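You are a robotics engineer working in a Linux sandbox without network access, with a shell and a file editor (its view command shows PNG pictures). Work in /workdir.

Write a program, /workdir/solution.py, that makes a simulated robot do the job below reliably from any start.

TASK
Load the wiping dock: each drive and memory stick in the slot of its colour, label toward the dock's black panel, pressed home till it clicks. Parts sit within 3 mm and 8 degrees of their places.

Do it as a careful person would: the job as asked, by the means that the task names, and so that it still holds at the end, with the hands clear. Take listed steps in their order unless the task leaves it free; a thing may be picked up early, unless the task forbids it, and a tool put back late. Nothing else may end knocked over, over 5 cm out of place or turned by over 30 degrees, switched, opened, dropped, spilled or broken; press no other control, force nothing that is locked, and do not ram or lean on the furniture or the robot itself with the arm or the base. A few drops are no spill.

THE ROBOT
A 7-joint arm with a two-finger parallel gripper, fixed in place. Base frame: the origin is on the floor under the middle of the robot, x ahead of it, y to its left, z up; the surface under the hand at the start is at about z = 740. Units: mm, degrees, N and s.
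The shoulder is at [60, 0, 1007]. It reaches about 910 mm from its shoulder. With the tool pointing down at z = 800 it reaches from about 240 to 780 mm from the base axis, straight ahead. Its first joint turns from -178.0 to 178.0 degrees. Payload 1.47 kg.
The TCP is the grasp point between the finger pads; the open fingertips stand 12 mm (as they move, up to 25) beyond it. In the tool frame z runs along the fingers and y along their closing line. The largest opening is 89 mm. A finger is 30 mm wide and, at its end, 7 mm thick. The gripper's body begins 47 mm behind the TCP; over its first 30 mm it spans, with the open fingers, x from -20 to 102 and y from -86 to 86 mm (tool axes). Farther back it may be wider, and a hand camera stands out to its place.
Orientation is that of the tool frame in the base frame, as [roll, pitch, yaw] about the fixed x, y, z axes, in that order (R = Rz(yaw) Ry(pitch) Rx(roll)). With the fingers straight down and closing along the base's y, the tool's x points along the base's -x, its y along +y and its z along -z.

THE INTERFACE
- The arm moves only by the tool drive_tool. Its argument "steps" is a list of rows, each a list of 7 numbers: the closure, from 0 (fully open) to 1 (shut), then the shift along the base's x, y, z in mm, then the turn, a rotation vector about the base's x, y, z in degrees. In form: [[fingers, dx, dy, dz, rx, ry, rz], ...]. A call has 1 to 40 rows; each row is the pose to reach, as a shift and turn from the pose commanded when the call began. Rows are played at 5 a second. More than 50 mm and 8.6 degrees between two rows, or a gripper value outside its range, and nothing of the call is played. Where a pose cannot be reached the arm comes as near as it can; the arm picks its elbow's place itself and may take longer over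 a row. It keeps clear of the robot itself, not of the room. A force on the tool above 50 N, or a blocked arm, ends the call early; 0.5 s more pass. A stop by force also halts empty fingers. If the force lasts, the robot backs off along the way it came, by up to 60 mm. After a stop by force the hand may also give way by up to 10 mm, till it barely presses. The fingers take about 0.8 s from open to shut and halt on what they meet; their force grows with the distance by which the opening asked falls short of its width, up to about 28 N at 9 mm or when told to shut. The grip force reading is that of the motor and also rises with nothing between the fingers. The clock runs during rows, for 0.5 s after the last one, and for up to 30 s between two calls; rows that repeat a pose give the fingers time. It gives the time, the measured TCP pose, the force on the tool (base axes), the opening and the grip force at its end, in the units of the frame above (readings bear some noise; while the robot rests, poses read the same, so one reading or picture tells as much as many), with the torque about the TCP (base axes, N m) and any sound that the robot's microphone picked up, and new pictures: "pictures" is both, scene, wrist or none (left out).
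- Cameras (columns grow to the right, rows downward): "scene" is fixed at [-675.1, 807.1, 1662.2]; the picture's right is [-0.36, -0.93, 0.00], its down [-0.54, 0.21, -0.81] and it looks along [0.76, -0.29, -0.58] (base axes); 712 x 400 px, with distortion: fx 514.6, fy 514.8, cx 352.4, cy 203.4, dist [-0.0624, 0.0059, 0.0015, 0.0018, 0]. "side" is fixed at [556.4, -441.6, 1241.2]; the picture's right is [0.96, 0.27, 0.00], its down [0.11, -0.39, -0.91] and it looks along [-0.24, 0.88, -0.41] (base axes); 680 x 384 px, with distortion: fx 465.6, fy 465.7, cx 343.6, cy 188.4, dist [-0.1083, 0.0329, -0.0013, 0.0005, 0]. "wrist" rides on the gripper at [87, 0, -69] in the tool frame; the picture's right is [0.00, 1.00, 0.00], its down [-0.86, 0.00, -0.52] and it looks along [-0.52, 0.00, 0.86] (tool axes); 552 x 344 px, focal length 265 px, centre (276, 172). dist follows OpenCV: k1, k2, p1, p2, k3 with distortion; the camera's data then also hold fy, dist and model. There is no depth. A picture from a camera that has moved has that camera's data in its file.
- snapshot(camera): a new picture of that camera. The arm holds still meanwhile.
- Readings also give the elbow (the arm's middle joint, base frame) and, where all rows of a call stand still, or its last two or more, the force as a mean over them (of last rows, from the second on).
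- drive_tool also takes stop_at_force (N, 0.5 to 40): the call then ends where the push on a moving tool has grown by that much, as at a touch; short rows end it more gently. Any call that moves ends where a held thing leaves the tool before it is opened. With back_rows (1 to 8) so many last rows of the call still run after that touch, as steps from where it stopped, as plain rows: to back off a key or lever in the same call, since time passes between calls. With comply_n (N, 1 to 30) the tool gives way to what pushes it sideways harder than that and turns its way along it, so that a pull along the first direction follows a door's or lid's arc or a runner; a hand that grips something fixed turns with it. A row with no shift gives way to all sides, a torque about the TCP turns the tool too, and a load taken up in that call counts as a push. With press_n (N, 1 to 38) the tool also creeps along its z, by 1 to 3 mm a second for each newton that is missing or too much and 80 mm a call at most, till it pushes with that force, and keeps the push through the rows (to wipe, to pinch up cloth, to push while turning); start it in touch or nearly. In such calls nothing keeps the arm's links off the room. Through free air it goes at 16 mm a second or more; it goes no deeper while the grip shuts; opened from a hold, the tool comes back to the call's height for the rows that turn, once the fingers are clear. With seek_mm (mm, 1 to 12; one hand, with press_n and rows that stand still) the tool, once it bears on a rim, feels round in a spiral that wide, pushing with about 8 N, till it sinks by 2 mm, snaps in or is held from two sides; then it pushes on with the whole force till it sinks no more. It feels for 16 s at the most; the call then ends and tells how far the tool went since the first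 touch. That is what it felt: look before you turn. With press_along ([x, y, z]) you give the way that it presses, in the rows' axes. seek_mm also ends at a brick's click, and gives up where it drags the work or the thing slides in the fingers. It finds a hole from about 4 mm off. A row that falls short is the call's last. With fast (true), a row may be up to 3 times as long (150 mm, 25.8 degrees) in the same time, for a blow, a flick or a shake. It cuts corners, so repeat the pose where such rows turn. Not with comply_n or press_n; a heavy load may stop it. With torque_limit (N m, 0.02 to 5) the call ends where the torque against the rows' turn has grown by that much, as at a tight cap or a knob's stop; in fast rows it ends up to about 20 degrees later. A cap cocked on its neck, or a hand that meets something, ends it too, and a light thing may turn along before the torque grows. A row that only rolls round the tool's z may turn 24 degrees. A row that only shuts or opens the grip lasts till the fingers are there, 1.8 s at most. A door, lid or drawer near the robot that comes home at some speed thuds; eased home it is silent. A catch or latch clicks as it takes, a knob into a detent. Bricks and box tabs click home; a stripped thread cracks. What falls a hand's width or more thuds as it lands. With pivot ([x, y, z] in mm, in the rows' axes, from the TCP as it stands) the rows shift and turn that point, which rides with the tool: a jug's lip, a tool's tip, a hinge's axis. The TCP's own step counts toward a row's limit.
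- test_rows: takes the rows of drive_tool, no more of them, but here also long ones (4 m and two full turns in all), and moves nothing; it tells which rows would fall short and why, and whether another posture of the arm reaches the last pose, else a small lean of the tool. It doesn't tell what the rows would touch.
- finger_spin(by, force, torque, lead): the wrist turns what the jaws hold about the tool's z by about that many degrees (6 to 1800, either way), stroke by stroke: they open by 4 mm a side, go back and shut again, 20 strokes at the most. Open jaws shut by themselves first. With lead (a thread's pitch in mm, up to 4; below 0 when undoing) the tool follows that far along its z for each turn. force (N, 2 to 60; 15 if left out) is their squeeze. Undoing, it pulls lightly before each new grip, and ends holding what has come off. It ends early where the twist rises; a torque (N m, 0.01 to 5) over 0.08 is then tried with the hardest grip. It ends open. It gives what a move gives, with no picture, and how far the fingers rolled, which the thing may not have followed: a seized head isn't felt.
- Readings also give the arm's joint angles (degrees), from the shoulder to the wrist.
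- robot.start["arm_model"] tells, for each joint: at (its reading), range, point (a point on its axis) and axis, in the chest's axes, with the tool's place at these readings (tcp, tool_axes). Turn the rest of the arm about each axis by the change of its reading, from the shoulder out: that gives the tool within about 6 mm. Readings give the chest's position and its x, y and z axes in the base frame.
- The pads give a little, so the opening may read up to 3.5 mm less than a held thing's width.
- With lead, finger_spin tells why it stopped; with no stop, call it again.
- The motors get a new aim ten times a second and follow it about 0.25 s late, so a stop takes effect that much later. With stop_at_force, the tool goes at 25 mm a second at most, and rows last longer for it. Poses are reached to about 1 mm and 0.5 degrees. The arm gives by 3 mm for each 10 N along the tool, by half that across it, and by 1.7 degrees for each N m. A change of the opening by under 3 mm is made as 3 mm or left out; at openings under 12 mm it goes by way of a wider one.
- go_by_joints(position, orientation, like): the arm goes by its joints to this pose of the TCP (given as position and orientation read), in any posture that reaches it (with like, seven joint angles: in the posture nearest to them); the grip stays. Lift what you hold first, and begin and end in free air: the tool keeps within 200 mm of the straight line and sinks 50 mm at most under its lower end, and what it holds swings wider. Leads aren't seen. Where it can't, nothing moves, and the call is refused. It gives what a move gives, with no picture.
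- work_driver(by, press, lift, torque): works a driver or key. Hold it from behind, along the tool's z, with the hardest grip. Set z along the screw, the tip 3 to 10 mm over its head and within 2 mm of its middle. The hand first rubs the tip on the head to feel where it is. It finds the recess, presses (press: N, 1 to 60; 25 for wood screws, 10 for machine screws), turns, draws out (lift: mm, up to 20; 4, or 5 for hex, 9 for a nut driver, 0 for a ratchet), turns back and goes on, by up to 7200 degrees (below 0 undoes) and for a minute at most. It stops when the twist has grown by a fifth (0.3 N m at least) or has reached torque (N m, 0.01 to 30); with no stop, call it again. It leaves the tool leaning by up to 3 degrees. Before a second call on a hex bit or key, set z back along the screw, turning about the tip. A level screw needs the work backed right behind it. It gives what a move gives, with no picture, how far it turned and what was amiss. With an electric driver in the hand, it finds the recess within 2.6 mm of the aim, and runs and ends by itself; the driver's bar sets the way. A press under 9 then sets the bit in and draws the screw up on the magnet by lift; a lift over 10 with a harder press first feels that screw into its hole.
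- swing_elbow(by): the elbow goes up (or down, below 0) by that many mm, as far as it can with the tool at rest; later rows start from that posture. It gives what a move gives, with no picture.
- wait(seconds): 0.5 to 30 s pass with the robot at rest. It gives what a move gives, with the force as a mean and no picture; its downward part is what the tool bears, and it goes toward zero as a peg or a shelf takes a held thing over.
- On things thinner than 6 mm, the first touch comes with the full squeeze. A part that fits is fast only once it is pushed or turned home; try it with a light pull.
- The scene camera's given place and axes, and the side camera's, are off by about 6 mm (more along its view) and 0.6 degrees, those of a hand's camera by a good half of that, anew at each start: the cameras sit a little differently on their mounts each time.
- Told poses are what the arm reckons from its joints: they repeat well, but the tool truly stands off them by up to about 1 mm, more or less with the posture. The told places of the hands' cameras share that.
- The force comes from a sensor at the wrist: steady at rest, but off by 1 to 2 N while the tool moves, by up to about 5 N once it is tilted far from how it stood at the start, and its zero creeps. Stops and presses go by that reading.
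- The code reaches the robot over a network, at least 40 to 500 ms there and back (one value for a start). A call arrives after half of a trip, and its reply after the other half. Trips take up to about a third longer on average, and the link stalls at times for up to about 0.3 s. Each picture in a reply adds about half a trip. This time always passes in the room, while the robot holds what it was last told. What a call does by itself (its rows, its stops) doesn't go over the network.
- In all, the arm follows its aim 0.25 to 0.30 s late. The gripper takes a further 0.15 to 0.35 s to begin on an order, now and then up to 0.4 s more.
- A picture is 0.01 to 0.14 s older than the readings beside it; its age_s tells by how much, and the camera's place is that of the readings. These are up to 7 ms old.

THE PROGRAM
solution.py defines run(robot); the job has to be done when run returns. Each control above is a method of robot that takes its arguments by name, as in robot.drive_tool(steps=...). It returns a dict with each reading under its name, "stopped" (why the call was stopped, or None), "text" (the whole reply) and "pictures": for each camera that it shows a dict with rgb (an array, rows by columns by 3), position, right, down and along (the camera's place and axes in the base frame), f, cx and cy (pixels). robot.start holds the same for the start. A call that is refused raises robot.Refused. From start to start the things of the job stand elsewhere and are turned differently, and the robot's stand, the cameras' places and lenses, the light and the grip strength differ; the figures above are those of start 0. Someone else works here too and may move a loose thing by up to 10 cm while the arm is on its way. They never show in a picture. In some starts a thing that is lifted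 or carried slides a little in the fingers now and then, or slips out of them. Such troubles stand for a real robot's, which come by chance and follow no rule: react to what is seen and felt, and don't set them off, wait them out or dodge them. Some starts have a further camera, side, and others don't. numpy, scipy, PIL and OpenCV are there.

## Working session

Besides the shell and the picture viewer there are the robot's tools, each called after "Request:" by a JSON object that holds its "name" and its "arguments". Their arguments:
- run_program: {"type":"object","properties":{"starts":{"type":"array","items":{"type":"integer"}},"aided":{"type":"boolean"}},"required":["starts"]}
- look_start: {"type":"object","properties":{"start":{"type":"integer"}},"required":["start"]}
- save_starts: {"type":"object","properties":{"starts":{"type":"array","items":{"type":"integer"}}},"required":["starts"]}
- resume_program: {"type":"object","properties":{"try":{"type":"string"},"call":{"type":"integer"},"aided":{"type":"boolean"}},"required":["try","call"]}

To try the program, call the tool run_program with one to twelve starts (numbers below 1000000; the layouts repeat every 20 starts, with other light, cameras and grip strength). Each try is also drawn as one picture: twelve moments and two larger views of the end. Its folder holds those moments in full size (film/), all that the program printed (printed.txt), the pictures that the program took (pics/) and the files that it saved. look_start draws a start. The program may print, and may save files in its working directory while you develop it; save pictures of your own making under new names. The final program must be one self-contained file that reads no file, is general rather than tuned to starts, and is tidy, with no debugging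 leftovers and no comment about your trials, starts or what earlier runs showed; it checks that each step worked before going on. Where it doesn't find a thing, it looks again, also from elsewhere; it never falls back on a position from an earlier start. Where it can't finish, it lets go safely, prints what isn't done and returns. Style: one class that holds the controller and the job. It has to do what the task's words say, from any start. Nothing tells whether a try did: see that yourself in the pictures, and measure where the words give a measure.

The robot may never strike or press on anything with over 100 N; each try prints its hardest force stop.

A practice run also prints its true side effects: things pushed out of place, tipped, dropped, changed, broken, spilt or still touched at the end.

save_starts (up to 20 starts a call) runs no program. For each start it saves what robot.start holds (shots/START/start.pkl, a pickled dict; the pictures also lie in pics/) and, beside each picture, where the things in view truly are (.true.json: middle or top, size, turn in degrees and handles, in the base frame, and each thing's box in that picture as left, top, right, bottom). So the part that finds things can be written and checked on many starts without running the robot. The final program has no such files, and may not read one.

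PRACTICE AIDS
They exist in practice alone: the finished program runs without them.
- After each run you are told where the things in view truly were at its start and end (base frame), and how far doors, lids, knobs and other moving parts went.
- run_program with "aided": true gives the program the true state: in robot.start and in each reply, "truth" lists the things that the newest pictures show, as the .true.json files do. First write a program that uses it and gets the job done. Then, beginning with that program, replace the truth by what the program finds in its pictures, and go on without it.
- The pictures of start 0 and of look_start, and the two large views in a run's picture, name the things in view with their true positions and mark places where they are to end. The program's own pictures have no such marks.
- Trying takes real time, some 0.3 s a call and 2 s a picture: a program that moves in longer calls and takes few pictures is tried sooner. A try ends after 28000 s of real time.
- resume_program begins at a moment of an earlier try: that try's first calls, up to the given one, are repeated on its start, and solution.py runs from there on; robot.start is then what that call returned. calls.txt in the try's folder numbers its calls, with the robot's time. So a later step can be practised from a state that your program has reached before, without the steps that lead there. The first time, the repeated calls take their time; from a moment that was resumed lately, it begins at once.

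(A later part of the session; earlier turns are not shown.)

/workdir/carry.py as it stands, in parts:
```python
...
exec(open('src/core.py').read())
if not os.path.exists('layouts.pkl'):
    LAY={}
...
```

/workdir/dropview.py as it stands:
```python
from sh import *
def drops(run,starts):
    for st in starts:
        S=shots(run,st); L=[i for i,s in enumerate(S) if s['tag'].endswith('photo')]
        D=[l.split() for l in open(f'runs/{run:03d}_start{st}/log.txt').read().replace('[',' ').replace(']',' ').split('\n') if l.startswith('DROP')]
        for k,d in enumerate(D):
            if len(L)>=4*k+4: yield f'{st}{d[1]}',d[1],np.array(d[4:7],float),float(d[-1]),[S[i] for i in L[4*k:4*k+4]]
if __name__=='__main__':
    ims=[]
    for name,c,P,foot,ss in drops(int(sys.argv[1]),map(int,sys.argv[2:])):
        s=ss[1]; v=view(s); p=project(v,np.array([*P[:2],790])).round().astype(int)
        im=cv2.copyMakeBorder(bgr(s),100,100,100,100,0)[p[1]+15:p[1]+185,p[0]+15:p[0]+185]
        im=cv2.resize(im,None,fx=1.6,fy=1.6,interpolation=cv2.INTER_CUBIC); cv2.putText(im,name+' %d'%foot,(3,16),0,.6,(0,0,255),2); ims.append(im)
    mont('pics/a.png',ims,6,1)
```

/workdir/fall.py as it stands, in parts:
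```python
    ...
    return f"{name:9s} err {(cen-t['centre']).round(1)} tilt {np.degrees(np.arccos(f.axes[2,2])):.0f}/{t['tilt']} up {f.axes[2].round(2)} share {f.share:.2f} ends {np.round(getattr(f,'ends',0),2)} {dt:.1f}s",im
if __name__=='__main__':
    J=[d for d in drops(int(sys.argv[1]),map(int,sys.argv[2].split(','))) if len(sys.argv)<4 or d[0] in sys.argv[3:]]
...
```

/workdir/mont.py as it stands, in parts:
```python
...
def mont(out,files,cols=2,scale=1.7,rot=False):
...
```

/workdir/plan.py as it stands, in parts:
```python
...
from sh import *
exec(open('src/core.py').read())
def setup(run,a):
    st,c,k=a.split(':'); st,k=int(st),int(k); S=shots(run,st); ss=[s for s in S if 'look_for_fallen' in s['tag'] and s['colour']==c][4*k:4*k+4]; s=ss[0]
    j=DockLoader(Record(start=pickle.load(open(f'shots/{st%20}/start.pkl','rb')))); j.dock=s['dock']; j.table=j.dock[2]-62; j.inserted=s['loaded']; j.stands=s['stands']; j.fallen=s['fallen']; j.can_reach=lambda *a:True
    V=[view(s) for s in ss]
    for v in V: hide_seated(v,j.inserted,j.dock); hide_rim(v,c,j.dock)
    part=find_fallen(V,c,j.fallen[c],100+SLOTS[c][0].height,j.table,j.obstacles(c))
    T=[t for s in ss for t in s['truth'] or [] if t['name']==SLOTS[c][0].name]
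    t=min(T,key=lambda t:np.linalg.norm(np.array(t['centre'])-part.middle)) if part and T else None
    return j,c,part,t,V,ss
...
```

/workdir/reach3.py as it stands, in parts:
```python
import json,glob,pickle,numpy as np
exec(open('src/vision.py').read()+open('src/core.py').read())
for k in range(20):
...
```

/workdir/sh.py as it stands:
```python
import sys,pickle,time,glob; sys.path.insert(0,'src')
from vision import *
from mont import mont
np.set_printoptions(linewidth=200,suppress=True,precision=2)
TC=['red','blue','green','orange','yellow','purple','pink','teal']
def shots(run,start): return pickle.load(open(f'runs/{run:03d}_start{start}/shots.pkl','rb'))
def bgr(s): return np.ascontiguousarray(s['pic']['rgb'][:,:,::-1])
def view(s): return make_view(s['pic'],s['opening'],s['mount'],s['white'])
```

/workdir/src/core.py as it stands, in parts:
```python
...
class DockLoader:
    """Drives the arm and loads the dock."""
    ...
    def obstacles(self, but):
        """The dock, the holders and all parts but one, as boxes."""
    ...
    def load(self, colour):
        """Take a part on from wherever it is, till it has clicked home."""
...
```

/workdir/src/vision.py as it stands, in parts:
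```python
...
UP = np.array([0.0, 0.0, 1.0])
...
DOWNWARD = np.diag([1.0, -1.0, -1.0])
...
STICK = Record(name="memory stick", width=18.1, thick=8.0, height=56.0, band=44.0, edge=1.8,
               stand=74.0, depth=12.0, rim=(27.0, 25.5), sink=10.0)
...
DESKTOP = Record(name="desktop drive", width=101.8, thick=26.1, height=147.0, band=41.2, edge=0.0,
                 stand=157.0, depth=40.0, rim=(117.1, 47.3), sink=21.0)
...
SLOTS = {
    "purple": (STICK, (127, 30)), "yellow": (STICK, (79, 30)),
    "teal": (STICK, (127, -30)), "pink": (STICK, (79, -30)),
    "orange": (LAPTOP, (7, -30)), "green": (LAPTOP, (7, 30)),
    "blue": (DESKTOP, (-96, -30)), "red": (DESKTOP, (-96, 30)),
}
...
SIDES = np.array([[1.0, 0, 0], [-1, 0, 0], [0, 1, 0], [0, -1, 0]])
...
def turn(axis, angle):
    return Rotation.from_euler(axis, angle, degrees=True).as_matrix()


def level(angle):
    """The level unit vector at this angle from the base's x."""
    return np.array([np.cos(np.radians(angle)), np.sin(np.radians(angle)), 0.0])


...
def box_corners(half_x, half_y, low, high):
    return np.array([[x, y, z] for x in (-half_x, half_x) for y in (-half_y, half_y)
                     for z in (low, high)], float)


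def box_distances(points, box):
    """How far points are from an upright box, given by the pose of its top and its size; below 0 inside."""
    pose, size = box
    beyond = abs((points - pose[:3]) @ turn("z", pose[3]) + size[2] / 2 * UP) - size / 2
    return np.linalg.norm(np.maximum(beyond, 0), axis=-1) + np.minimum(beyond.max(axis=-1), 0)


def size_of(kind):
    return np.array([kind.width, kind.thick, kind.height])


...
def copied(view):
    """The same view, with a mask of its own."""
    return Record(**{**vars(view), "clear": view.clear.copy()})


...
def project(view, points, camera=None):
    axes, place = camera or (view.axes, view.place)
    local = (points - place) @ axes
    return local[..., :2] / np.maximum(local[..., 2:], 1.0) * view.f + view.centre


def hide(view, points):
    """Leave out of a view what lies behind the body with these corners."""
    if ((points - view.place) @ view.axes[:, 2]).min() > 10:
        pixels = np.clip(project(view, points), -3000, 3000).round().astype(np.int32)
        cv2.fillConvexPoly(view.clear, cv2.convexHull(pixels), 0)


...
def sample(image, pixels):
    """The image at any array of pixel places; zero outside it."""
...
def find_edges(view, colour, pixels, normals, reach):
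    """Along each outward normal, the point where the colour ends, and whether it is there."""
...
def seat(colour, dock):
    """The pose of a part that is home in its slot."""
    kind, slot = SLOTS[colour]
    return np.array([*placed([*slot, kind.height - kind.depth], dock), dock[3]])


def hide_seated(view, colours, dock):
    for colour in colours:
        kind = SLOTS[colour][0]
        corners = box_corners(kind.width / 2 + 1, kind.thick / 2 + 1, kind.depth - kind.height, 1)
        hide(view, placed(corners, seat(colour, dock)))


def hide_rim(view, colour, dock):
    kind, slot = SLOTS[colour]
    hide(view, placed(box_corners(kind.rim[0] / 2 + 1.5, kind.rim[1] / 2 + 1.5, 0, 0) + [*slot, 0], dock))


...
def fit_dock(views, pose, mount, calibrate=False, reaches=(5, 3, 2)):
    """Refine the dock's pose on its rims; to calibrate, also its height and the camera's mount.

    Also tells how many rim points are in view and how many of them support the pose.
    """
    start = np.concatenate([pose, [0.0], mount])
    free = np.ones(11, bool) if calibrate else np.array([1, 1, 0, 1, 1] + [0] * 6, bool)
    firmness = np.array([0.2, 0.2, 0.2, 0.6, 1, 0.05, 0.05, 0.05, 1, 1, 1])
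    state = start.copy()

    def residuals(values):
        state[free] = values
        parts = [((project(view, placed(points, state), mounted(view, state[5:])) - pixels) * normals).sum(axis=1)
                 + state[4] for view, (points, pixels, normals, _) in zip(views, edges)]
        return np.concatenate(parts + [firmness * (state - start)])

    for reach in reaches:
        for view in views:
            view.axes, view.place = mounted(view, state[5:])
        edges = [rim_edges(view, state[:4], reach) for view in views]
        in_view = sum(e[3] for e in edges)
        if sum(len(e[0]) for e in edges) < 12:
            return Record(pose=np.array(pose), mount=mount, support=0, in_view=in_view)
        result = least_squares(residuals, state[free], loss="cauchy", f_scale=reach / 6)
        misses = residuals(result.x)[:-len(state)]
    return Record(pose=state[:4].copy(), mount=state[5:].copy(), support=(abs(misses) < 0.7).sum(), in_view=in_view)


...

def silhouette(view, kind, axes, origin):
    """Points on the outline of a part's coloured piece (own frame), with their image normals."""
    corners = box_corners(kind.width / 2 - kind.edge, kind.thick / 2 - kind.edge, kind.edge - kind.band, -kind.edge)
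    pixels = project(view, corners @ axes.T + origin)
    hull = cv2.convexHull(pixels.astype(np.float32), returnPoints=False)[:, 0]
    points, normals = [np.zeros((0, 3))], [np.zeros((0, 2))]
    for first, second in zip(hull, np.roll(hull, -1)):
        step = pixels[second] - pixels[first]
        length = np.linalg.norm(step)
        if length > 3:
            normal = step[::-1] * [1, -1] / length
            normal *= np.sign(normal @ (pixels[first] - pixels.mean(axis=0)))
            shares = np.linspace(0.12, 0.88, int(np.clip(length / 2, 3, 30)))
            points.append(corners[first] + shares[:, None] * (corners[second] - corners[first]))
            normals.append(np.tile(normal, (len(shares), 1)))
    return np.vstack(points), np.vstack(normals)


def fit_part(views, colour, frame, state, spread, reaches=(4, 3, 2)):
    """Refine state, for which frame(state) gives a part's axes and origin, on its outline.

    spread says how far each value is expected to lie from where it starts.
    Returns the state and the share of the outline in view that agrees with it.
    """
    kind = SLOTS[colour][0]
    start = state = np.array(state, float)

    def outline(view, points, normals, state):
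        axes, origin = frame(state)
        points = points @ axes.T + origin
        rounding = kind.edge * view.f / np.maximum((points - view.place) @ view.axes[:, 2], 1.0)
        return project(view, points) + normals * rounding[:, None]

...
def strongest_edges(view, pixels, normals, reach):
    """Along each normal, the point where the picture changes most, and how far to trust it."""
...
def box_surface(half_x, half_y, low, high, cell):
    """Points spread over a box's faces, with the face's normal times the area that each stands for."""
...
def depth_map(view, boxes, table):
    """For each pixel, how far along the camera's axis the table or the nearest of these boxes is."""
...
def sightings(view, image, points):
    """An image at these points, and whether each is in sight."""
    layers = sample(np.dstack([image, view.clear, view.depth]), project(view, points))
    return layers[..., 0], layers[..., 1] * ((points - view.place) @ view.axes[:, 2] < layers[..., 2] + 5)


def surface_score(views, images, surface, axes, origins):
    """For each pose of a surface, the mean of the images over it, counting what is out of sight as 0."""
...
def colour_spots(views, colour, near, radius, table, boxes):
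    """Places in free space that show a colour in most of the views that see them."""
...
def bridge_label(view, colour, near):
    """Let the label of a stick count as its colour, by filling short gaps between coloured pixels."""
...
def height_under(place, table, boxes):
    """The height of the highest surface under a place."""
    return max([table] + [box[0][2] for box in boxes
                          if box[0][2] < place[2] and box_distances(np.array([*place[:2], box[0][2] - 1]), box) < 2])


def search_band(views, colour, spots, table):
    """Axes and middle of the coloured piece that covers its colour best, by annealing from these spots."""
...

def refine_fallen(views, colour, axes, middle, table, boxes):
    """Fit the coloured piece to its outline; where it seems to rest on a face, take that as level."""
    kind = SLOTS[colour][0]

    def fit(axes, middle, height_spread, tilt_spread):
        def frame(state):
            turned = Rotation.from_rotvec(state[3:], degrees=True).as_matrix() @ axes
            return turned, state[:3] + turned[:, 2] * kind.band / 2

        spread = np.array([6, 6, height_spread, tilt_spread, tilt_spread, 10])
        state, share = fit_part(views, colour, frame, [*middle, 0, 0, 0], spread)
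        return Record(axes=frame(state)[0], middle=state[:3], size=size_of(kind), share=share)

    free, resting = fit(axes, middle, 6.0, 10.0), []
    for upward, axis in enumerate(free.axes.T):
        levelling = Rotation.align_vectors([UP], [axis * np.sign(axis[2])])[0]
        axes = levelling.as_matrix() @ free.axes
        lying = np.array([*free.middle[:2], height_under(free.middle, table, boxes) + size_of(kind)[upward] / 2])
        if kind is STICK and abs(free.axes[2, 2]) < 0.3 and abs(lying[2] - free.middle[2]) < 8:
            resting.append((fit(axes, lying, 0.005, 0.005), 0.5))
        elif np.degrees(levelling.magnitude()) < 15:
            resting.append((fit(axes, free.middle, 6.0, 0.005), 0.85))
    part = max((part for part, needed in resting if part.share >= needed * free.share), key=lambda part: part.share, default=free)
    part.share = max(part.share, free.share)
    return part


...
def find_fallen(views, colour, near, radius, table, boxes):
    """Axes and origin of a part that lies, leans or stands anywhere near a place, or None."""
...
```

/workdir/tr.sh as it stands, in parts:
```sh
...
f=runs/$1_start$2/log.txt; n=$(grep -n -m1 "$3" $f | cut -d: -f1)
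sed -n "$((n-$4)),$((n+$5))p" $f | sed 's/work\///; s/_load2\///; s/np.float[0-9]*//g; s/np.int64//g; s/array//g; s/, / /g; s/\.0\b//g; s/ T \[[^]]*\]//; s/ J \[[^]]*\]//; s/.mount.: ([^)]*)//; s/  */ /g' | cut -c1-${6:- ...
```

```bash
cd /workdir && n=$(grep -n "DROP orange" runs/015_start8/log.txt | cut -d: -f1); tail -n +$n runs/015_start8/log.txt | grep -vE "SNAP|look_for_fallen|^ +\[|fit_dock" | head -32 | sed 's/work\///; s/_load2\///; s/load_all\///; s/np.float[0-9]*//g; s/array//g; s/, / /g; s/\.0\b//g; s/ T \[[^]]*\]//; s/  */ /g' | cut -c1-170
```

```text
DROP orange [585. 251. 898. -22. 14. -0.] 828
465 846.4 carry/go_low/move/drive2 3 [584.9 250.8 897.3] [-179.8 -13.9 -22.2] F [0.4 -0.2 0.3] op 17.6 0.1 J [37 -9 -11 58] 
466 847.7 carry/go_low/move/drive2 3 [584.8 250.7 897] [-179.8 -13.9 -22.2] F [0 -0.1 0.1] op 0 23.2 J [37 -9 -11 58] stopped in row 3: the held thing left the tool; the 
TROUBLE orange it slipped out of the fingers
467 848.8 recover/move/drive2 2 [584.9 250.7 922.2] [-179.8 -13.9 -22.2] F [0.3 -0.4 0.2] op 0 22.6 J [37 -9 -11 57] 
468 850.9 recover/rise/move/drive2 7 [584.5 250.6 1084.8] [-179.8 -14 -22.2] F [0.3 -0.1 0.1] op 0 23.1 J [36 -8 -9 53] 
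===== orange
 > find_fallen ['orange'] {'axes': ([[ 0.93 -0. 0.37],
 > find_fallen ['orange'] {'axes': ([[ 0.93 -0. 0.37],
 > find_fallen ['orange'] {'axes': ([[-0.93 0.19 -0.32],
TROUBLE orange it lies where the fingers cannot take it
549 1038.3 recover/move/drive2 2 [633.4 216.1 1110.1] [179.9 -31 30.8] F [0.2 -0.3 -0.4] op 88.8 0 J [136 -113 -4 -8] 
===== orange
550 1039.9 retrieve/straighten/move/drive2 5 [527.6 177 1133.3] [179.8 -20.2 21.1] F [0.4 -0.3 -0.3] op 88.8 0 J [135 -126 23 -17] 
551 1043.4 retrieve/straighten 0 [527.8 176.7 1133.7] [179.8 -20.2 21.2] F [0.2 -0.2 -0.2] op 88.8 0.1 J [21 -1 0 0] 
 > find_fallen ['orange'] {'axes': ([[ 0.93 -0.19 -0.32],
567 1085.4 retrieve/stand_on_dock/grasp/straighten/move/drive2 7 [481.9 269.1 1132.9] [-180 -19.9 32.3] F [0.3 -0.2 -0.1] op 88.8 0.2 J [46 -12 -3 3] 
568 1087.4 retrieve/stand_on_dock/grasp/straighten 0 [618.7 355.8 1085.7] [-179.9 -10.1 67.9] F [-0.1 -0.5 0] op 88.8 0 J [27 7 2 -36] 
569 1089 retrieve/stand_on_dock/grasp/set_opening/drive2 3 [618.5 355.8 1085] [-179.8 -10 67.9] F [0.2 -0.5 0] op 82 0.2 J [27 6 2 -36] 
570 1090.8 retrieve/stand_on_dock/grasp/move/drive2 6 [631.8 364.6 1085.5] [-179.9 -30.1 68] F [0.1 -0.5 -0.1] op 82 0 J [18 12 17 -46] 
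571 1096.2 retrieve/stand_on_dock/grasp/move/drive2 20 [632.6 364.6 965.9] [-179.9 -30.1 68] F [0.4 -0.4 -0.1] op 82 0.1 J [17 13 20 -53] 
572 1101.6 retrieve/stand_on_dock/grasp/move/drive2 20 [631.7 364.9 846.4] [-179.8 -30 68] F [0.4 -0.4 -0.3] op 82 0.1 J [16 16 23 -60] 
573 1104.3 retrieve/stand_on_dock/grasp/move/drive2 9 [631.6 364.5 799.2] [-179.7 -30 67.9] F [0.1 -0.5 -0.2] op 82 0 J [15 17 24 -63] 
574 1105.2 retrieve/stand_on_dock/grasp/push/drive2 1 [631.7 364.7 795.8] [-179.7 -30 67.9] F [0.1 -0.4 -0.3] op 82 0 J [15 17 24 -63] 
575 1106 retrieve/stand_on_dock/grasp/push/drive2 1 [631.8 364.5 792.9] [-179.7 -30 67.9] F [0.3 -0.6 0] op 82 0.2 J [15 18 24 -63] 
576 1106.8 retrieve/stand_on_dock/grasp/push/drive2 1 [631.6 364.6 789.8] [-179.7 -30 67.9] F [0.3 -0.5 0] op 82 0.2 J [15 18 24 -63] 
577 1107.8 retrieve/stand_on_dock/grasp/move/drive2 2 [631.7 364.3 794.1] [-179.7 -29.9 67.9] F [0.2 -0.5 -0.1] op 82 0.1 J [15 17 24 -63] 
578 1110 retrieve/stand_on_dock/grasp/take/set_opening/drive2 3 [631.7 364.4 794.1] [-179.7 -30 67.9] F [0.2 -0.5 -0.2] op 0 19.8 J [15 18 24 -63] 
579 1112.2 retrieve/stand_on_dock/grasp/take/set_opening/drive2 3 [631.7 364.4 794.1] [-179.7 -30 67.9] F [0.2 -0.5 -0.2] op 81.1 0.1 J [15 18 24 -63] 
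TROUBLE orange the fingers missed it
580 1113.2 recover/move/drive2 2 [631.9 364.6 819.9] [-179.8 -30 67.9] F [0.2 -0.4 -0.1] op 81.1 0 J [15 17 23 -61] 
581 1115.8 recover/rise/move/drive2 10 [632.3 364.7 1084.4] [-179.7 -30 67.9] F [0.3 -0.5 -0.2] op 81.1 0.1 J [16 14 16 -46] 
```

```bash
cd /workdir && n=$(grep -n "DROP pink" runs/015_start2/log.txt | cut -d: -f1); tail -n +$n runs/015_start2/log.txt | grep -vE "SNAP|look_for_fallen|^ +\[|fit_dock|straighten|rise" | awk '/put_down\/push/{if(p)last=$0; else print; p=1; next} {if(p&&last)print last; p=0; last=""; print}' | grep -E "find_fallen|take|put_down|stand_on_dock/move" | head -48 | sed 's/work\///; s/_load2\///; s/load_all\///; s/retrieve\///;s/stand_on_dock/sod/; s/np.float[0-9]*//g; s/array//g; s/, / /g; s/\.0\b//g; s/ T \[[^]]*\]//; s/ J \[[^]]*\]//; s/  */ /g' | cut -d' ' -f1,3- | cut -c1-120
```

```text
 find_fallen ['pink'] {'axes': ([[-0.25 -0. -0.97],
215 sod/grasp/take/set_opening/drive2 3 [399.8 266.9 763.3] [180 5 -104.8] F [0.6 -0.1 3.8] op 55.9 27.4 
217 sod/move/drive2 20 [399.2 266.8 925.2] [180 4.9 -104.8] F [0 0.5 0] op 55.9 27.8 
218 sod/move/drive2 12 [399 266.5 990.9] [180 4.9 -104.8] F [0.1 0.5 0.1] op 55.9 27.2 
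219 sod/move/drive2 20 [364.3 415.9 990.5] [-179.9 5.1 -5.8] F [-0.1 0.4 -0.4] op 55.9 27.3 
220 sod/move/drive2 16 [341.7 511.9 990.9] [-179.7 5.3 58.4] F [-0.2 0.4 -0.2] op 55.9 27.8 
221 sod/move/drive2 20 [340.9 511.7 873.2] [179.9 5 58.4] F [-0.3 0.6 -0.2] op 55.9 26.3 
222 sod/move/drive2 7 [341.2 511.4 837.7] [179.8 5 58.4] F [-0.3 0.5 -0.1] op 55.9 26 
223 sod/put_down/push/drive2 1 [341.2 511.5 834.7] [179.8 5 58.4] F [-0.3 0.4 -0.1] op 55.9 26.9 
226 sod/put_down/push/drive2 1 [341.3 511.8 828.9] [-180 4.9 58.4] F [-0.9 0.1 4.3] op 55.9 26.4 
227 sod/put_down/ease_off/drive2 1 [341.3 511.7 828.9] [-180 4.9 58.4] F [-0.6 0.8 2.8] op 55.9 27 
228 sod/put_down/let_go/set_opening/drive2 3 [341.1 511.3 827.2] [180 4.9 58.9] F [-0.3 0.4 -0.2] op 65.5 0 
229 sod/put_down/let_go/move/drive2 12 [340.9 511.1 887.2] [180 4.9 58.9] F [-0.2 0.4 -0.2] op 65.5 0 
 find_fallen ['pink'] {'axes': ([[ 0.5 0. 0.87],
259 sod/grasp/take/set_opening/drive2 3 [338.4 506 831.6] [-180 24.9 -29.8] F [1.1 0.2 3.3] op 19.2 27.5 
261 sod/move/drive2 20 [337.6 504.8 990.6] [179.8 24.8 -29.8] F [0.5 0 -0.8] op 19.2 28 
262 sod/move/drive2 1 [337.5 504.9 990.2] [179.8 24.8 -29.8] F [0.6 0 -0.8] op 19.2 27.4 
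263 sod/move/drive2 20 [337.2 440.8 990] [-179.6 -23.1 58.5] F [0.8 0.7 0.3] op 19.2 28.2 
264 sod/move/drive2 12 [337.6 441.3 990.8] [179.7 -64.5 58.7] F [2.4 1.1 0.6] op 18.7 27.7 
265 sod/move/drive2 20 [336.5 441.9 874.6] [-179.5 -64.9 58.1] F [2.3 0.9 0.9] op 18.7 27.8 
266 sod/move/drive2 6 [336.3 441.9 845] [-179.5 -64.9 58.1] F [2.3 1.2 0.7] op 18.7 27.9 
267 sod/put_down/push/drive2 1 [336.1 441.8 842.5] [-179.6 -64.9 58.1] F [2.4 0.9 0.7] op 18.7 27.7 
271 sod/put_down/push/drive2 1 [336.2 441.6 831.7] [-179.7 -65.1 58.2] F [2 0 4] op 18.7 28 
272 sod/put_down/ease_off/drive2 1 [336.2 441.7 831.7] [-179.6 -65.1 58.2] F [2 0.4 3.4] op 18.7 27.3 
273 sod/put_down/let_go/set_opening/drive2 3 [336.3 442 830.8] [-179.6 -65.1 58.2] F [2.3 1 0.9] op 28.1 0.1 
274 sod/put_down/let_go/move/drive2 12 [336.1 441.7 890.6] [-179.6 -65.1 58.2] F [2.2 0.9 0.6] op 28.1 0 
 find_fallen ['pink'] {'axes': ([[-0.86 0. 0.51],
 find_fallen ['pink'] {'axes': ([[-0.87 0. 0.5 ],
 find_fallen ['pink'] {'axes': ([[-0.86 -0. 0.51],
330 sod/grasp/take/set_opening/drive2 3 [364.3 489.3 831.2] [-179.7 24.7 59.6] F [-1.4 0.5 2.8] op 18.7 27.7 
332 sod/move/drive2 20 [353 468.3 990.4] [-179.9 24.8 59.5] F [-0.9 0.3 -1.3] op 18.7 28.3 
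333 sod/move/drive2 1 [353 468.3 990.3] [-179.9 24.8 59.5] F [-1 0.3 -1] op 18.7 27.4 
334 sod/move/drive2 20 [336.3 441.7 990.4] [-179.5 -64.7 58] F [2.2 1.3 0.3] op 18.7 27.5 
335 sod/move/drive2 1 [336.4 441.7 990.8] [-179.5 -64.7 57.9] F [2.2 1.2 0.4] op 18.7 27.4 
336 sod/move/drive2 20 [337.2 441.8 875.3] [179.6 -65.1 58.8] F [2.1 1.3 1] op 18.7 27.5 
337 sod/move/drive2 6 [337.5 441.4 845.7] [179.6 -65 58.8] F [2.3 1.4 0.9] op 18.7 28.5 
338 sod/put_down/push/drive2 1 [337.4 441.4 842.9] [179.6 -65.1 58.8] F [2.3 1.2 0.5] op 18.7 27.7 
343 sod/put_down/push/drive2 1 [337.4 441.5 830.4] [179.8 -65.5 58.6] F [1.5 -0.1 6.2] op 18.7 27.7 
344 sod/put_down/ease_off/drive2 1 [337.4 441.5 830.4] [179.8 -65.4 58.7] F [1.7 0.2 4.8] op 18.7 27.9 
345 sod/put_down/ease_off/drive2 1 [337.4 441 830.5] [179.8 -65.3 58.7] F [2.1 1.7 3.2] op 18.7 28.5 
346 sod/put_down/let_go/set_opening/drive2 3 [337.3 440.7 830.2] [179.8 -65.3 58.7] F [2.4 0.9 0.5] op 28.1 0 
347 sod/put_down/let_go/move/drive2 12 [337.3 440.3 890] [179.8 -65.3 58.6] F [2.2 1.1 0.4] op 28.1 0.1 
 find_fallen ['pink'] {'axes': ([[ 0.85 0.53 0. ],
364 take_upright/label_outward/side_views/move/drive2 20 [255.7 403.4 1045.7] [-179.8 -20.1 -31.8] F [-0.4 0.9 0.1] op 8
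365 take_upright/label_outward/side_views/move/drive2 1 [255.8 403.4 1045.6] [-179.8 -20.1 -31.8] F [-0.4 0.9 0.2] op 88
367 take_upright/label_outward/side_views/move/drive2 9 [420.8 536.9 1045] [179.7 -20.2 -31.5] F [-0.3 1 0.1] op 88.8 0.
373 take_upright/grasp/set_opening/drive2 3 [350.8 462.5 1085.7] [180 -9.8 148.3] F [0.3 0.3 -0.4] op 19.9 0.1 
374 take_upright/grasp/move/drive2 2 [351.5 462.1 1085.1] [179.8 -12.2 148.4] F [0.3 0.4 -0.6] op 19.9 0 
```

```bash
cd /workdir && cat fall.py; cat > fall2.py <<'E'
# all recorded looks for fallen parts against the truth
from sh import *
import os
from multiprocessing import Pool
exec(open('src/core.py').read())
def cases():
    if os.path.exists('cases.pkl'): return pickle.load(open('cases.pkl','rb'))
    import fall
    LAY=pickle.load(open('layouts.pkl','rb')); C=[]
    for name,c,P,foot,ss in fall.drops(10,[0,1,4,5,14]):
        st=int(name.replace(c,'')); C.append(('10:'+name,st,c,P,ss,dict(LAY[st][1])))
    for f in sorted(glob.glob('runs/01[2-9]_start*/shots.pkl')+glob.glob('runs/02*_start*/shots.pkl')):
        S=pickle.load(open(f,'rb')); st=int(f.split('start')[1].split('/')[0]); run=int(f[5:8])
        for c in SLOTS:
            ss=[s for s in S if 'look_for_fallen' in s['tag'] and s['colour']==c]; seen={}
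            for k in range(len(ss)//4):
                g=ss[4*k:4*k+4]; key=(tuple((g[0]['fallen'][c]/8).round()),round(g[0]['pose'][2]/30),len(g[0]['loaded']))
                if key not in seen and g[0]['pose'][2]<1085+30*(SLOTS[c][0] is DESKTOP) and g[0]['truth']: seen[key]=1; C.append((f'{run}:{st}{c}{k}',st,c,g[0]['fallen'][c],g,g[0]['stands']))
    pickle.dump(C,open('cases.pkl','wb')); return C
def setup(a):
    name,st,c,P,ss,stands=a; s=ss[0]
    j=DockLoader(Record(start=pickle.load(open(f'shots/{st%20}/start.pkl','rb')))); j.dock=s['dock']; j.table=j.dock[2]-62; j.inserted=s['loaded']; j.stands=stands; j.fallen={**{k:0 for k in s.get('fallen',{})},c:P}; j.can_reach=lambda *a:True
    V=[view(s) for s in ss]
    for v in V: hide_seated(v,j.inserted,j.dock); hide_rim(v,c,j.dock)
    k=SLOTS[c][0]; known=[seat(o,j.dock) for o in j.inserted]+[p for o,p in stands.items() if o not in j.inserted and o!=c]
    T={tuple(t['centre']):t for s in ss for t in s['truth'] or [] if t['name']==k.name and (t['tilt']>3 or all(np.linalg.norm(p[:2]-t['centre'][:2])>6 for p in known))}
    return j,V,list(T.values())
def test(a):
    name,st,c,P,ss,stands=a; j,V,T=setup(a); t0=time.time(); k=SLOTS[c][0]
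    part=find_fallen(V,c,P,100+k.height,j.table,j.obstacles(c))
    if not part: return name,c,None,T
    centre=part.origin-part.axes[:,2]*k.height/2
    if not T: return name,c,None,'no truth'
    t=min(T,key=lambda t:np.linalg.norm(t['centre']-centre))
    return name,c,(np.linalg.norm(t['centre']-centre),np.degrees(np.arccos(np.clip(part.axes[2,2],-1,1)))-t['tilt'],part.share,time.time()-t0),t
if __name__=='__main__':
    C=[a for a in cases() if len(sys.argv)<2 or any(x in a[0] or x==SLOTS[a[2]][0].name[:3] for x in sys.argv[1:])]; ok=0;n=0
    for name,c,r,t in Pool(2).map(test,C):
        if r is None: print(name,'NONE',t if isinstance(t,str) else [x['centre'] for x in t]); continue
        good=r[0]<3.5 and abs(r[1])<5; ok+=good; n+=1
        if not good: print(f'{name} err {r[0]:.0f} tilt {r[1]:.0f} share {r[2]:.2f} true {t["centre"]} {t["tilt"]} {r[3]:.0f}s')
    print(ok,'of',n)
E
time OMP_NUM_THREADS=1 python fall2.py
```

```text
from dropview import *
from multiprocessing import Pool
import json
KN={'memory stick':STICK,'laptop drive':LAPTOP,'desktop drive':DESKTOP}
def boxes_of(ss,c,P):
    T=[]
    for s in ss: T+=[t for t in s['truth'] if not any(t['centre']==u['centre'] for u in T)]
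    B=[(ss[0]['dock'],DOCK_SIZE)]+[(seat(k,ss[0]['dock']),size_of(SLOTS[k][0])) for k in ss[0]['loaded']]
    for t in T:
        if 'holder' in t['name']: B.append((np.array([*t['centre'][:2],770,t['yaw']]),np.array(t['size'])))
    return T,B
def test(a):
    name,c,P,foot,ss=a; k=SLOTS[c][0]; V=[view(s) for s in ss]; dock=ss[0]['dock']
    T,B=boxes_of(ss,c,P)
    for v in V: hide(v,placed(box_corners(k.rim[0]/2+1.5,k.rim[1]/2+1.5,0,0)+[*SLOTS[c][1],0],dock))
    for t in T:
        q=KN.get(t['name'])
        if q and abs(t['foot_top_z'][1]-740-q.stand)<1.5 and t['tilt']<2 and np.hypot(*(np.array(t['centre'][:2])-P[:2]))>15: B.append((np.array([*t['centre'][:2],740+q.stand,t['yaw']]),size_of(q)))
    t0=time.time(); f=find_fallen(V,c,P,100+k.height,dock[2]-62,B); dt=time.time()-t0
    if f is None: return name+' none',np.zeros((272,272,3),np.uint8)
    cen=f.origin-f.axes[:,2]*k.height/2
    t=min([t for t in T if t['name']==k.name],key=lambda t:np.linalg.norm(cen-t['centre']))
    s=ss[1]; v=V[1]; p=np.clip(project(v,cen).round().astype(int),0,[551,343])
    im=cv2.resize(cv2.copyMakeBorder(bgr(s),100,100,100,100,0)[p[1]+32:p[1]+168,p[0]+32:p[0]+168],None,fx=2,fy=2,interpolation=cv2.INTER_CUBIC)
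    for lo in(-k.height,-k.band):
        q=((project(v,box_corners(k.width/2,k.thick/2,lo,0)@f.axes.T+f.origin)-p+68.5)*2).astype(np.int32)
        cv2.polylines(im,[cv2.convexHull(q)],True,(255,255,0),1)
    cv2.putText(im,name,(3,16),0,.6,(0,0,255),2)
    return f"{name:9s} err {(cen-t['centre']).round(1)} tilt {np.degrees(np.arccos(f.axes[2,2])):.0f}/{t['tilt']} up {f.axes[2].round(2)} share {f.share:.2f} ends {np.round(getattr(f,'ends',0),2)} {dt:.1f}s",im
if __name__=='__main__':
    J=[d for d in drops(int(sys.argv[1]),map(int,sys.argv[2].split(','))) if len(sys.argv)<4 or d[0] in sys.argv[3:]]
    R=Pool(2).map(test,J)
    for r in R: print(r[0])
    mont('pics/a.png',[r[1] for r in R],7,0.85)
10:0pink err 2 tilt 6 share 0.85 true [471.0, 198.0, 784.0] 58 8s
10:1blue err 23 tilt -19 share 0.40 true [22.0, 734.0, 821.0] 90 4s
10:4red err 44 tilt 39 share 0.66 true [100.0, 661.0, 775.0] 108 4s
10:14blue err 57 tilt 66 share 0.78 true [171.0, 599.0, 789.0] 85 3s
13:2orange0 err 72 tilt 17 share 0.78 true [526.0, 277.0, 775.0] 90 3s
13:2orange2 err 5 tilt 9 share 0.82 true [526.0, 277.0, 775.0] 90 3s
15:6pink0 NONE [[508.0, 186.0, 779.0], [738.0, -405.0, 4.0]]
15:6pink1 NONE [[508.0, 186.0, 779.0], [738.0, -405.0, 4.0]]
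15:6pink9 NONE [[738.0, -405.0, 4.0]]
15:6pink10 NONE [[738.0, -405.0, 4.0]]
15:6pink21 NONE [[738.0, -405.0, 4.0]]
15:6pink22 NONE [[738.0, -405.0, 4.0]]
15:6orange0 err 21 tilt 24 share 0.81 true [636.0, 236.0, 764.0] 101 3s
15:6orange1 err 18 tilt 23 share 0.90 true [636.0, 236.0, 764.0] 101 3s
15:6orange2 err 18 tilt 22 share 0.85 true [636.0, 236.0, 764.0] 101 3s
15:6orange5 err 17 tilt 22 share 0.87 true [639.0, 238.0, 764.0] 101 3s
15:6orange9 err 22 tilt 27 share 0.86 true [642.0, 240.0, 763.0] 100 3s
15:8yellow1 err 6 tilt -0 share 0.49 true [454.0, 181.0, 744.0] 90 3s
15:8orange2 err 69 tilt 31 share 0.72 true [607.0, 303.0, 775.0] 90 3s
15:8orange9 err 69 tilt 31 share 0.73 true [607.0, 303.0, 775.0] 90 2s
62 of 76
real	2m32.107s
user	4m51.436s
sys	0m3.705s
```

```bash
cd /workdir && cp -r src src_v4 && python - <<'E'
p='src/vision.py'; s=open(p).read()

# silhouette with a given length
s=s.replace('''def silhouette(view, kind, axes, origin):
    """Points on the outline of a part's coloured piece (own frame), with their image normals."""
    corners = box_corners(kind.width / 2 - kind.edge, kind.thick / 2 - kind.edge, kind.edge - kind.band, -kind.edge)
''','''def silhouette(view, kind, length, axes, origin):
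    """Points on the outline of a part from its top down by this length (own frame), with their image normals."""
    corners = box_corners(kind.width / 2 - kind.edge, kind.thick / 2 - kind.edge, kind.edge - length, -kind.edge)
''')
s=s.replace('''def fit_part(views, colour, frame, state, spread, reaches=(4, 3, 2)):
    """Refine state, for which frame(state) gives a part's axes and origin, on its outline.

    spread says how far each value is expected to lie from where it starts.
''','''def body_outline(view, kind, axes, origin):
    """Points on the outline of a drive's uncoloured end (own frame) that are in sight, with their image normals."""
    points, normals = silhouette(view, kind, kind.height, axes, origin)
    keep = (points[:, 2] < -kind.band - 3) & (sightings(view, view.light, points @ axes.T + origin)[1] > 0.99)
    return points[keep], normals[keep]


def fit_part(views, colour, frame, state, spread, whole=False):
    """Refine state, for which frame(state) gives a part's axes and origin, on its coloured piece or its whole outline.

    spread says how far each value is expected to lie from where it starts.
''')
s=s.replace('''    for reach in reaches:
        edges, in_view = [], 0
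        for view in views:
            points, normals = silhouette(view, kind, *frame(state))
            pixels, found, seen = find_edges(view, colour, outline(view, points, normals, state), normals, reach)
            edges.append((view, points[found], normals[found], pixels[found]))
            in_view += seen.sum()
''','''    for reach in (4, 3, 2):
        edges, in_view = [], 0
        for view in views:
            points, normals = silhouette(view, kind, kind.band, *frame(state))
            pixels, found, seen = find_edges(view, colour, outline(view, points, normals, state), normals, reach)
            edges.append((view, points[found], normals[found], pixels[found]))
            in_view += seen.sum()
            if whole:
                points, normals = body_outline(view, kind, *frame(state))
                pixels, trust = strongest_edges(view, outline(view, points, normals, state), normals, reach)
                edges.append((view, points[trust > 0.9], normals[trust > 0.9], pixels[trust > 0.9]))
                in_view += len(points)
''')
old=s[s.index("def refine_fallen"):]
new='''def overlap(kind, axes, middle, table, boxes):
    """The share of a part's uncoloured end that would be inside these boxes, with more weight on the table."""
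    points = np.linspace([0, 0, -kind.band / 2], [0, 0, kind.band / 2 - kind.height], 12)[:, None] + SIDES[:2] * kind.width / 3
    points = points @ axes.T + middle
    return (np.min([box_distances(points, box) for box in boxes], axis=0) < -3).mean() + 10 * (points[..., 2] < table - 4).mean()


def plug_evidence(views, axes, middle):
    """How well the pictures bear out a stick's metal plug, for a coloured piece at this pose."""
    plug = box_surface(6.0, 2.3, STICK.band / 2 - STICK.height, -STICK.band / 2 - 2, 4)
    images = []
    for view in views:
        grey = np.clip((0.22 - np.linalg.norm(view.chroma, axis=2)) / 0.12, 0, 1)
        slope = np.linalg.norm(np.gradient(np.log(view.light + 0.1)), axis=0)
        busy = np.clip(cv2.GaussianBlur(slope, (0, 0), 1.5) / 0.05, 0, 1)
        images.append((grey * np.clip((view.light - 0.3) / 0.15, 0, 1) * (0.3 + 0.7 * busy)).astype(np.float32))
    return surface_score(views, images, plug, axes[None], middle[None])[0] + 0.12 * axes[2, 2]


def likely_pitches(views, kind, axes, middle, table, boxes):
    """Axes, turned about a drive's width, for which the pictures show edges round its uncoloured end."""
    slopes = [np.stack(np.gradient(cv2.GaussianBlur(np.log(view.rgb + 15), (0, 0), 2.0), axis=(1, 0)), axis=-1) for view in views]
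    options, scores = [axes @ turn("x", angle) for angle in range(0, 360, 4)], []
    for axes in options:
        origin, strengths = middle + axes[:, 2] * kind.band / 2, [np.zeros(40)]
        for view, slope in zip(views, slopes):
            points, normals = body_outline(view, kind, axes, origin)
            pixels = project(view, points @ axes.T + origin)
            across = sum(sample(slope[..., axis], pixels) * normals[:, [axis]] for axis in (0, 1))
            strengths.append(np.tanh(np.linalg.norm(across, axis=1) / 0.15))
        scores.append(np.concatenate(strengths).mean() - 0.5 * overlap(kind, axes, middle, table, boxes))
    peaks = np.flatnonzero((scores >= np.roll(scores, 1)) & (scores >= np.roll(scores, -1)))
    return [options[peak] for peak in sorted(peaks, key=lambda peak: -scores[peak])[:3]]


def refine_fallen(views, colour, axes, middle, table, boxes):
    """Fit a part to its outline, from a rough pose of its coloured piece; where it rests on a face, take that as level."""
    kind = SLOTS[colour][0]

    def fit(axes, middle, height_spread=6.0, tilt_spread=10.0, whole=kind is not STICK):
        def frame(state):
            turned = Rotation.from_rotvec(state[3:], degrees=True).as_matrix() @ axes
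            return turned, state[:3] + turned[:, 2] * kind.band / 2

        spread = np.array([6, 6, height_spread, tilt_spread, tilt_spread, 10])
        state, share = fit_part(views, colour, frame, [*middle, 0, 0, 0], spread, whole)
        axes, origin = frame(state)
        return Record(axes=axes, origin=origin, middle=state[:3], size=size_of(kind), share=share,
                      quality=share - 0.5 * overlap(kind, axes, state[:3], table, boxes))

    free = fit(axes, middle, whole=False)
    if kind is STICK:
        axes = max((free.axes, free.axes @ DOWNWARD), key=lambda axes: plug_evidence(views, axes, free.middle)
                   - 0.5 * overlap(kind, axes, free.middle, table, boxes))
        free = fit(axes, free.middle)
    else:
        free = max((fit(axes, free.middle) for axes in likely_pitches(views, kind, free.axes, free.middle, table, boxes)),
                   key=lambda part: part.quality)
    resting = []
    for upward, axis in enumerate(free.axes.T):
        levelling = Rotation.align_vectors([UP], [axis * np.sign(axis[2])])[0]
        axes = levelling.as_matrix() @ free.axes
        lying = np.array([*free.middle[:2], height_under(free.middle, table, boxes) + size_of(kind)[upward] / 2])
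        if kind is STICK and abs(free.axes[2, 2]) < 0.3 and abs(lying[2] - free.middle[2]) < 8:
            resting.append((fit(axes, lying, 0.005, 0.005), 0.5))
        elif np.degrees(levelling.magnitude()) < (15 if kind is STICK else 4):
            resting.append((fit(axes, free.middle, 6.0, 0.005), 0.85))
    part = max((part for part, needed in resting if part.share >= needed * free.share), key=lambda part: part.share, default=free)
    part.share, part.quality = max(part.share, free.share), max(part.quality, free.quality)
    return part


def find_fallen(views, colour, near, radius, table, boxes):
    """Axes and origin of a part that lies, leans or stands anywhere near a place, or None."""
    kind = SLOTS[colour][0]
    for view in views:
        view.depth = depth_map(view, boxes, table)
        if kind is STICK:
            bridge_label(view, colour, np.array([*near[:2], table]))
    spots, found = colour_spots(views, colour, near, radius, table, boxes), []
    while len(spots) > 10 and len(found) < 3:
        part = refine_fallen(views, colour, *search_band(views, colour, spots, table), table, boxes)
        found.append(part)
        for view in views:
            explained = copied(view)
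            explained.clear[:] = 1
            hide(explained, box_corners(kind.width / 2 + 3, kind.thick / 2 + 3, -kind.band - 3, 3) @ part.axes.T + part.origin)
            spots = spots[sample(explained.clear, project(view, spots)) > 0.5]
    return max((part for part in found if part.share > 0.3), key=lambda part: part.quality, default=None)
'''
s=s.replace(old,new)
open(p,'w').write(s)
E
grep -n "fit_part(" src/vision.py | cut -c1-120; time OMP_NUM_THREADS=1 python fall2.py
```

```text
354:def fit_part(views, colour, frame, state, spread, whole=False):
452:    state, share = fit_part(views, colour, lambda s: (turn("z", s[2]), np.array([s[0], s[1], height])),
474:    state, share = max((fit_part(views, colour, frame, start, np.array([1.5, 1.5, 5, 5])) for start in starts),
812:        state, share = fit_part(views, colour, frame, [*middle, 0, 0, 0], spread, whole)
10:0pink err 13 tilt 4 share 0.73 true [471.0, 198.0, 784.0] 58 5s
10:0orange NONE [[573.0, 201.0, 800.0]]
10:1pink err 8 tilt -32 share 0.63 true [391.0, 250.0, 749.0] 90 3s
10:4pink err 115 tilt 90 share 1.00 true [448.0, 223.0, 744.0] 90 6s
10:4red err 11 tilt 11 share 0.52 true [100.0, 661.0, 775.0] 108 4s
13:2orange0 err 3 tilt 7 share 0.67 true [526.0, 277.0, 775.0] 90 4s
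15:4orange1 err 21 tilt 28 share 0.66 true [528.0, 290.0, 745.0] 90 4s
15:6pink0 NONE [[508.0, 186.0, 779.0], [738.0, -405.0, 4.0]]
15:6pink1 NONE [[508.0, 186.0, 779.0], [738.0, -405.0, 4.0]]
15:6pink9 NONE [[738.0, -405.0, 4.0]]
15:6pink10 NONE [[738.0, -405.0, 4.0]]
15:6pink21 NONE [[738.0, -405.0, 4.0]]
15:6pink22 NONE [[738.0, -405.0, 4.0]]
15:6orange0 err 9 tilt -1 share 0.62 true [636.0, 236.0, 764.0] 101 4s
15:6orange1 err 4 tilt 3 share 0.78 true [636.0, 236.0, 764.0] 101 4s
15:6orange5 err 4 tilt 2 share 0.68 true [639.0, 238.0, 764.0] 101 5s
15:8yellow1 err 6 tilt -0 share 0.50 true [454.0, 181.0, 744.0] 90 3s
15:8orange0 err 4 tilt -0 share 0.71 true [607.0, 303.0, 775.0] 90 4s
15:8orange2 err 9 tilt 13 share 0.67 true [607.0, 303.0, 775.0] 90 4s
15:8orange9 err 9 tilt 13 share 0.66 true [607.0, 303.0, 775.0] 90 4s
62 of 75
real	3m0.670s
user	5m37.401s
sys	0m6.755s
```

```bash
cd /workdir && cat > fo.py <<'E'
# fo.py names... : overlay of the fallen-part fit in all four views
from fall2 import *
L=[]
for a in cases():
    if a[0] in sys.argv[1:]:
        name,st,c,P,ss,stands=a; j,V,T=setup(a); k=SLOTS[c][0]
        f=find_fallen(V,c,P,100+k.height,j.table,j.obstacles(c)); cen=np.array(T[0]['centre']) if f is None else f.origin-f.axes[:,2]*k.height/2
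        r=40 if k is STICK else 75; z=300/(2*r)
        for s,v in zip(ss,V):
            p=np.clip(project(v,cen).round().astype(int),0,[551,343])
            im=cv2.resize(cv2.copyMakeBorder(bgr(s),100,100,100,100,0)[p[1]+100-r:p[1]+100+r,p[0]+100-r:p[0]+100+r],None,fx=z,fy=z,interpolation=cv2.INTER_CUBIC)
            for lo in(-k.height,-k.band) if f else ():
                q=((project(v,box_corners(k.width/2,k.thick/2,lo,0)@f.axes.T+f.origin)-p+r+.5)*z).astype(np.int32)
                cv2.polylines(im,[cv2.convexHull(q)],True,(255,255,0),1)
            cv2.putText(im,name,(3,16),0,.6,(0,0,255),2); L.append(im)
mont('pics/a.png',L,4,1)
E
OMP_NUM_THREADS=1 python fo.py 15:4orange1 15:6orange0 15:8orange2
```

```text
(no output)
```

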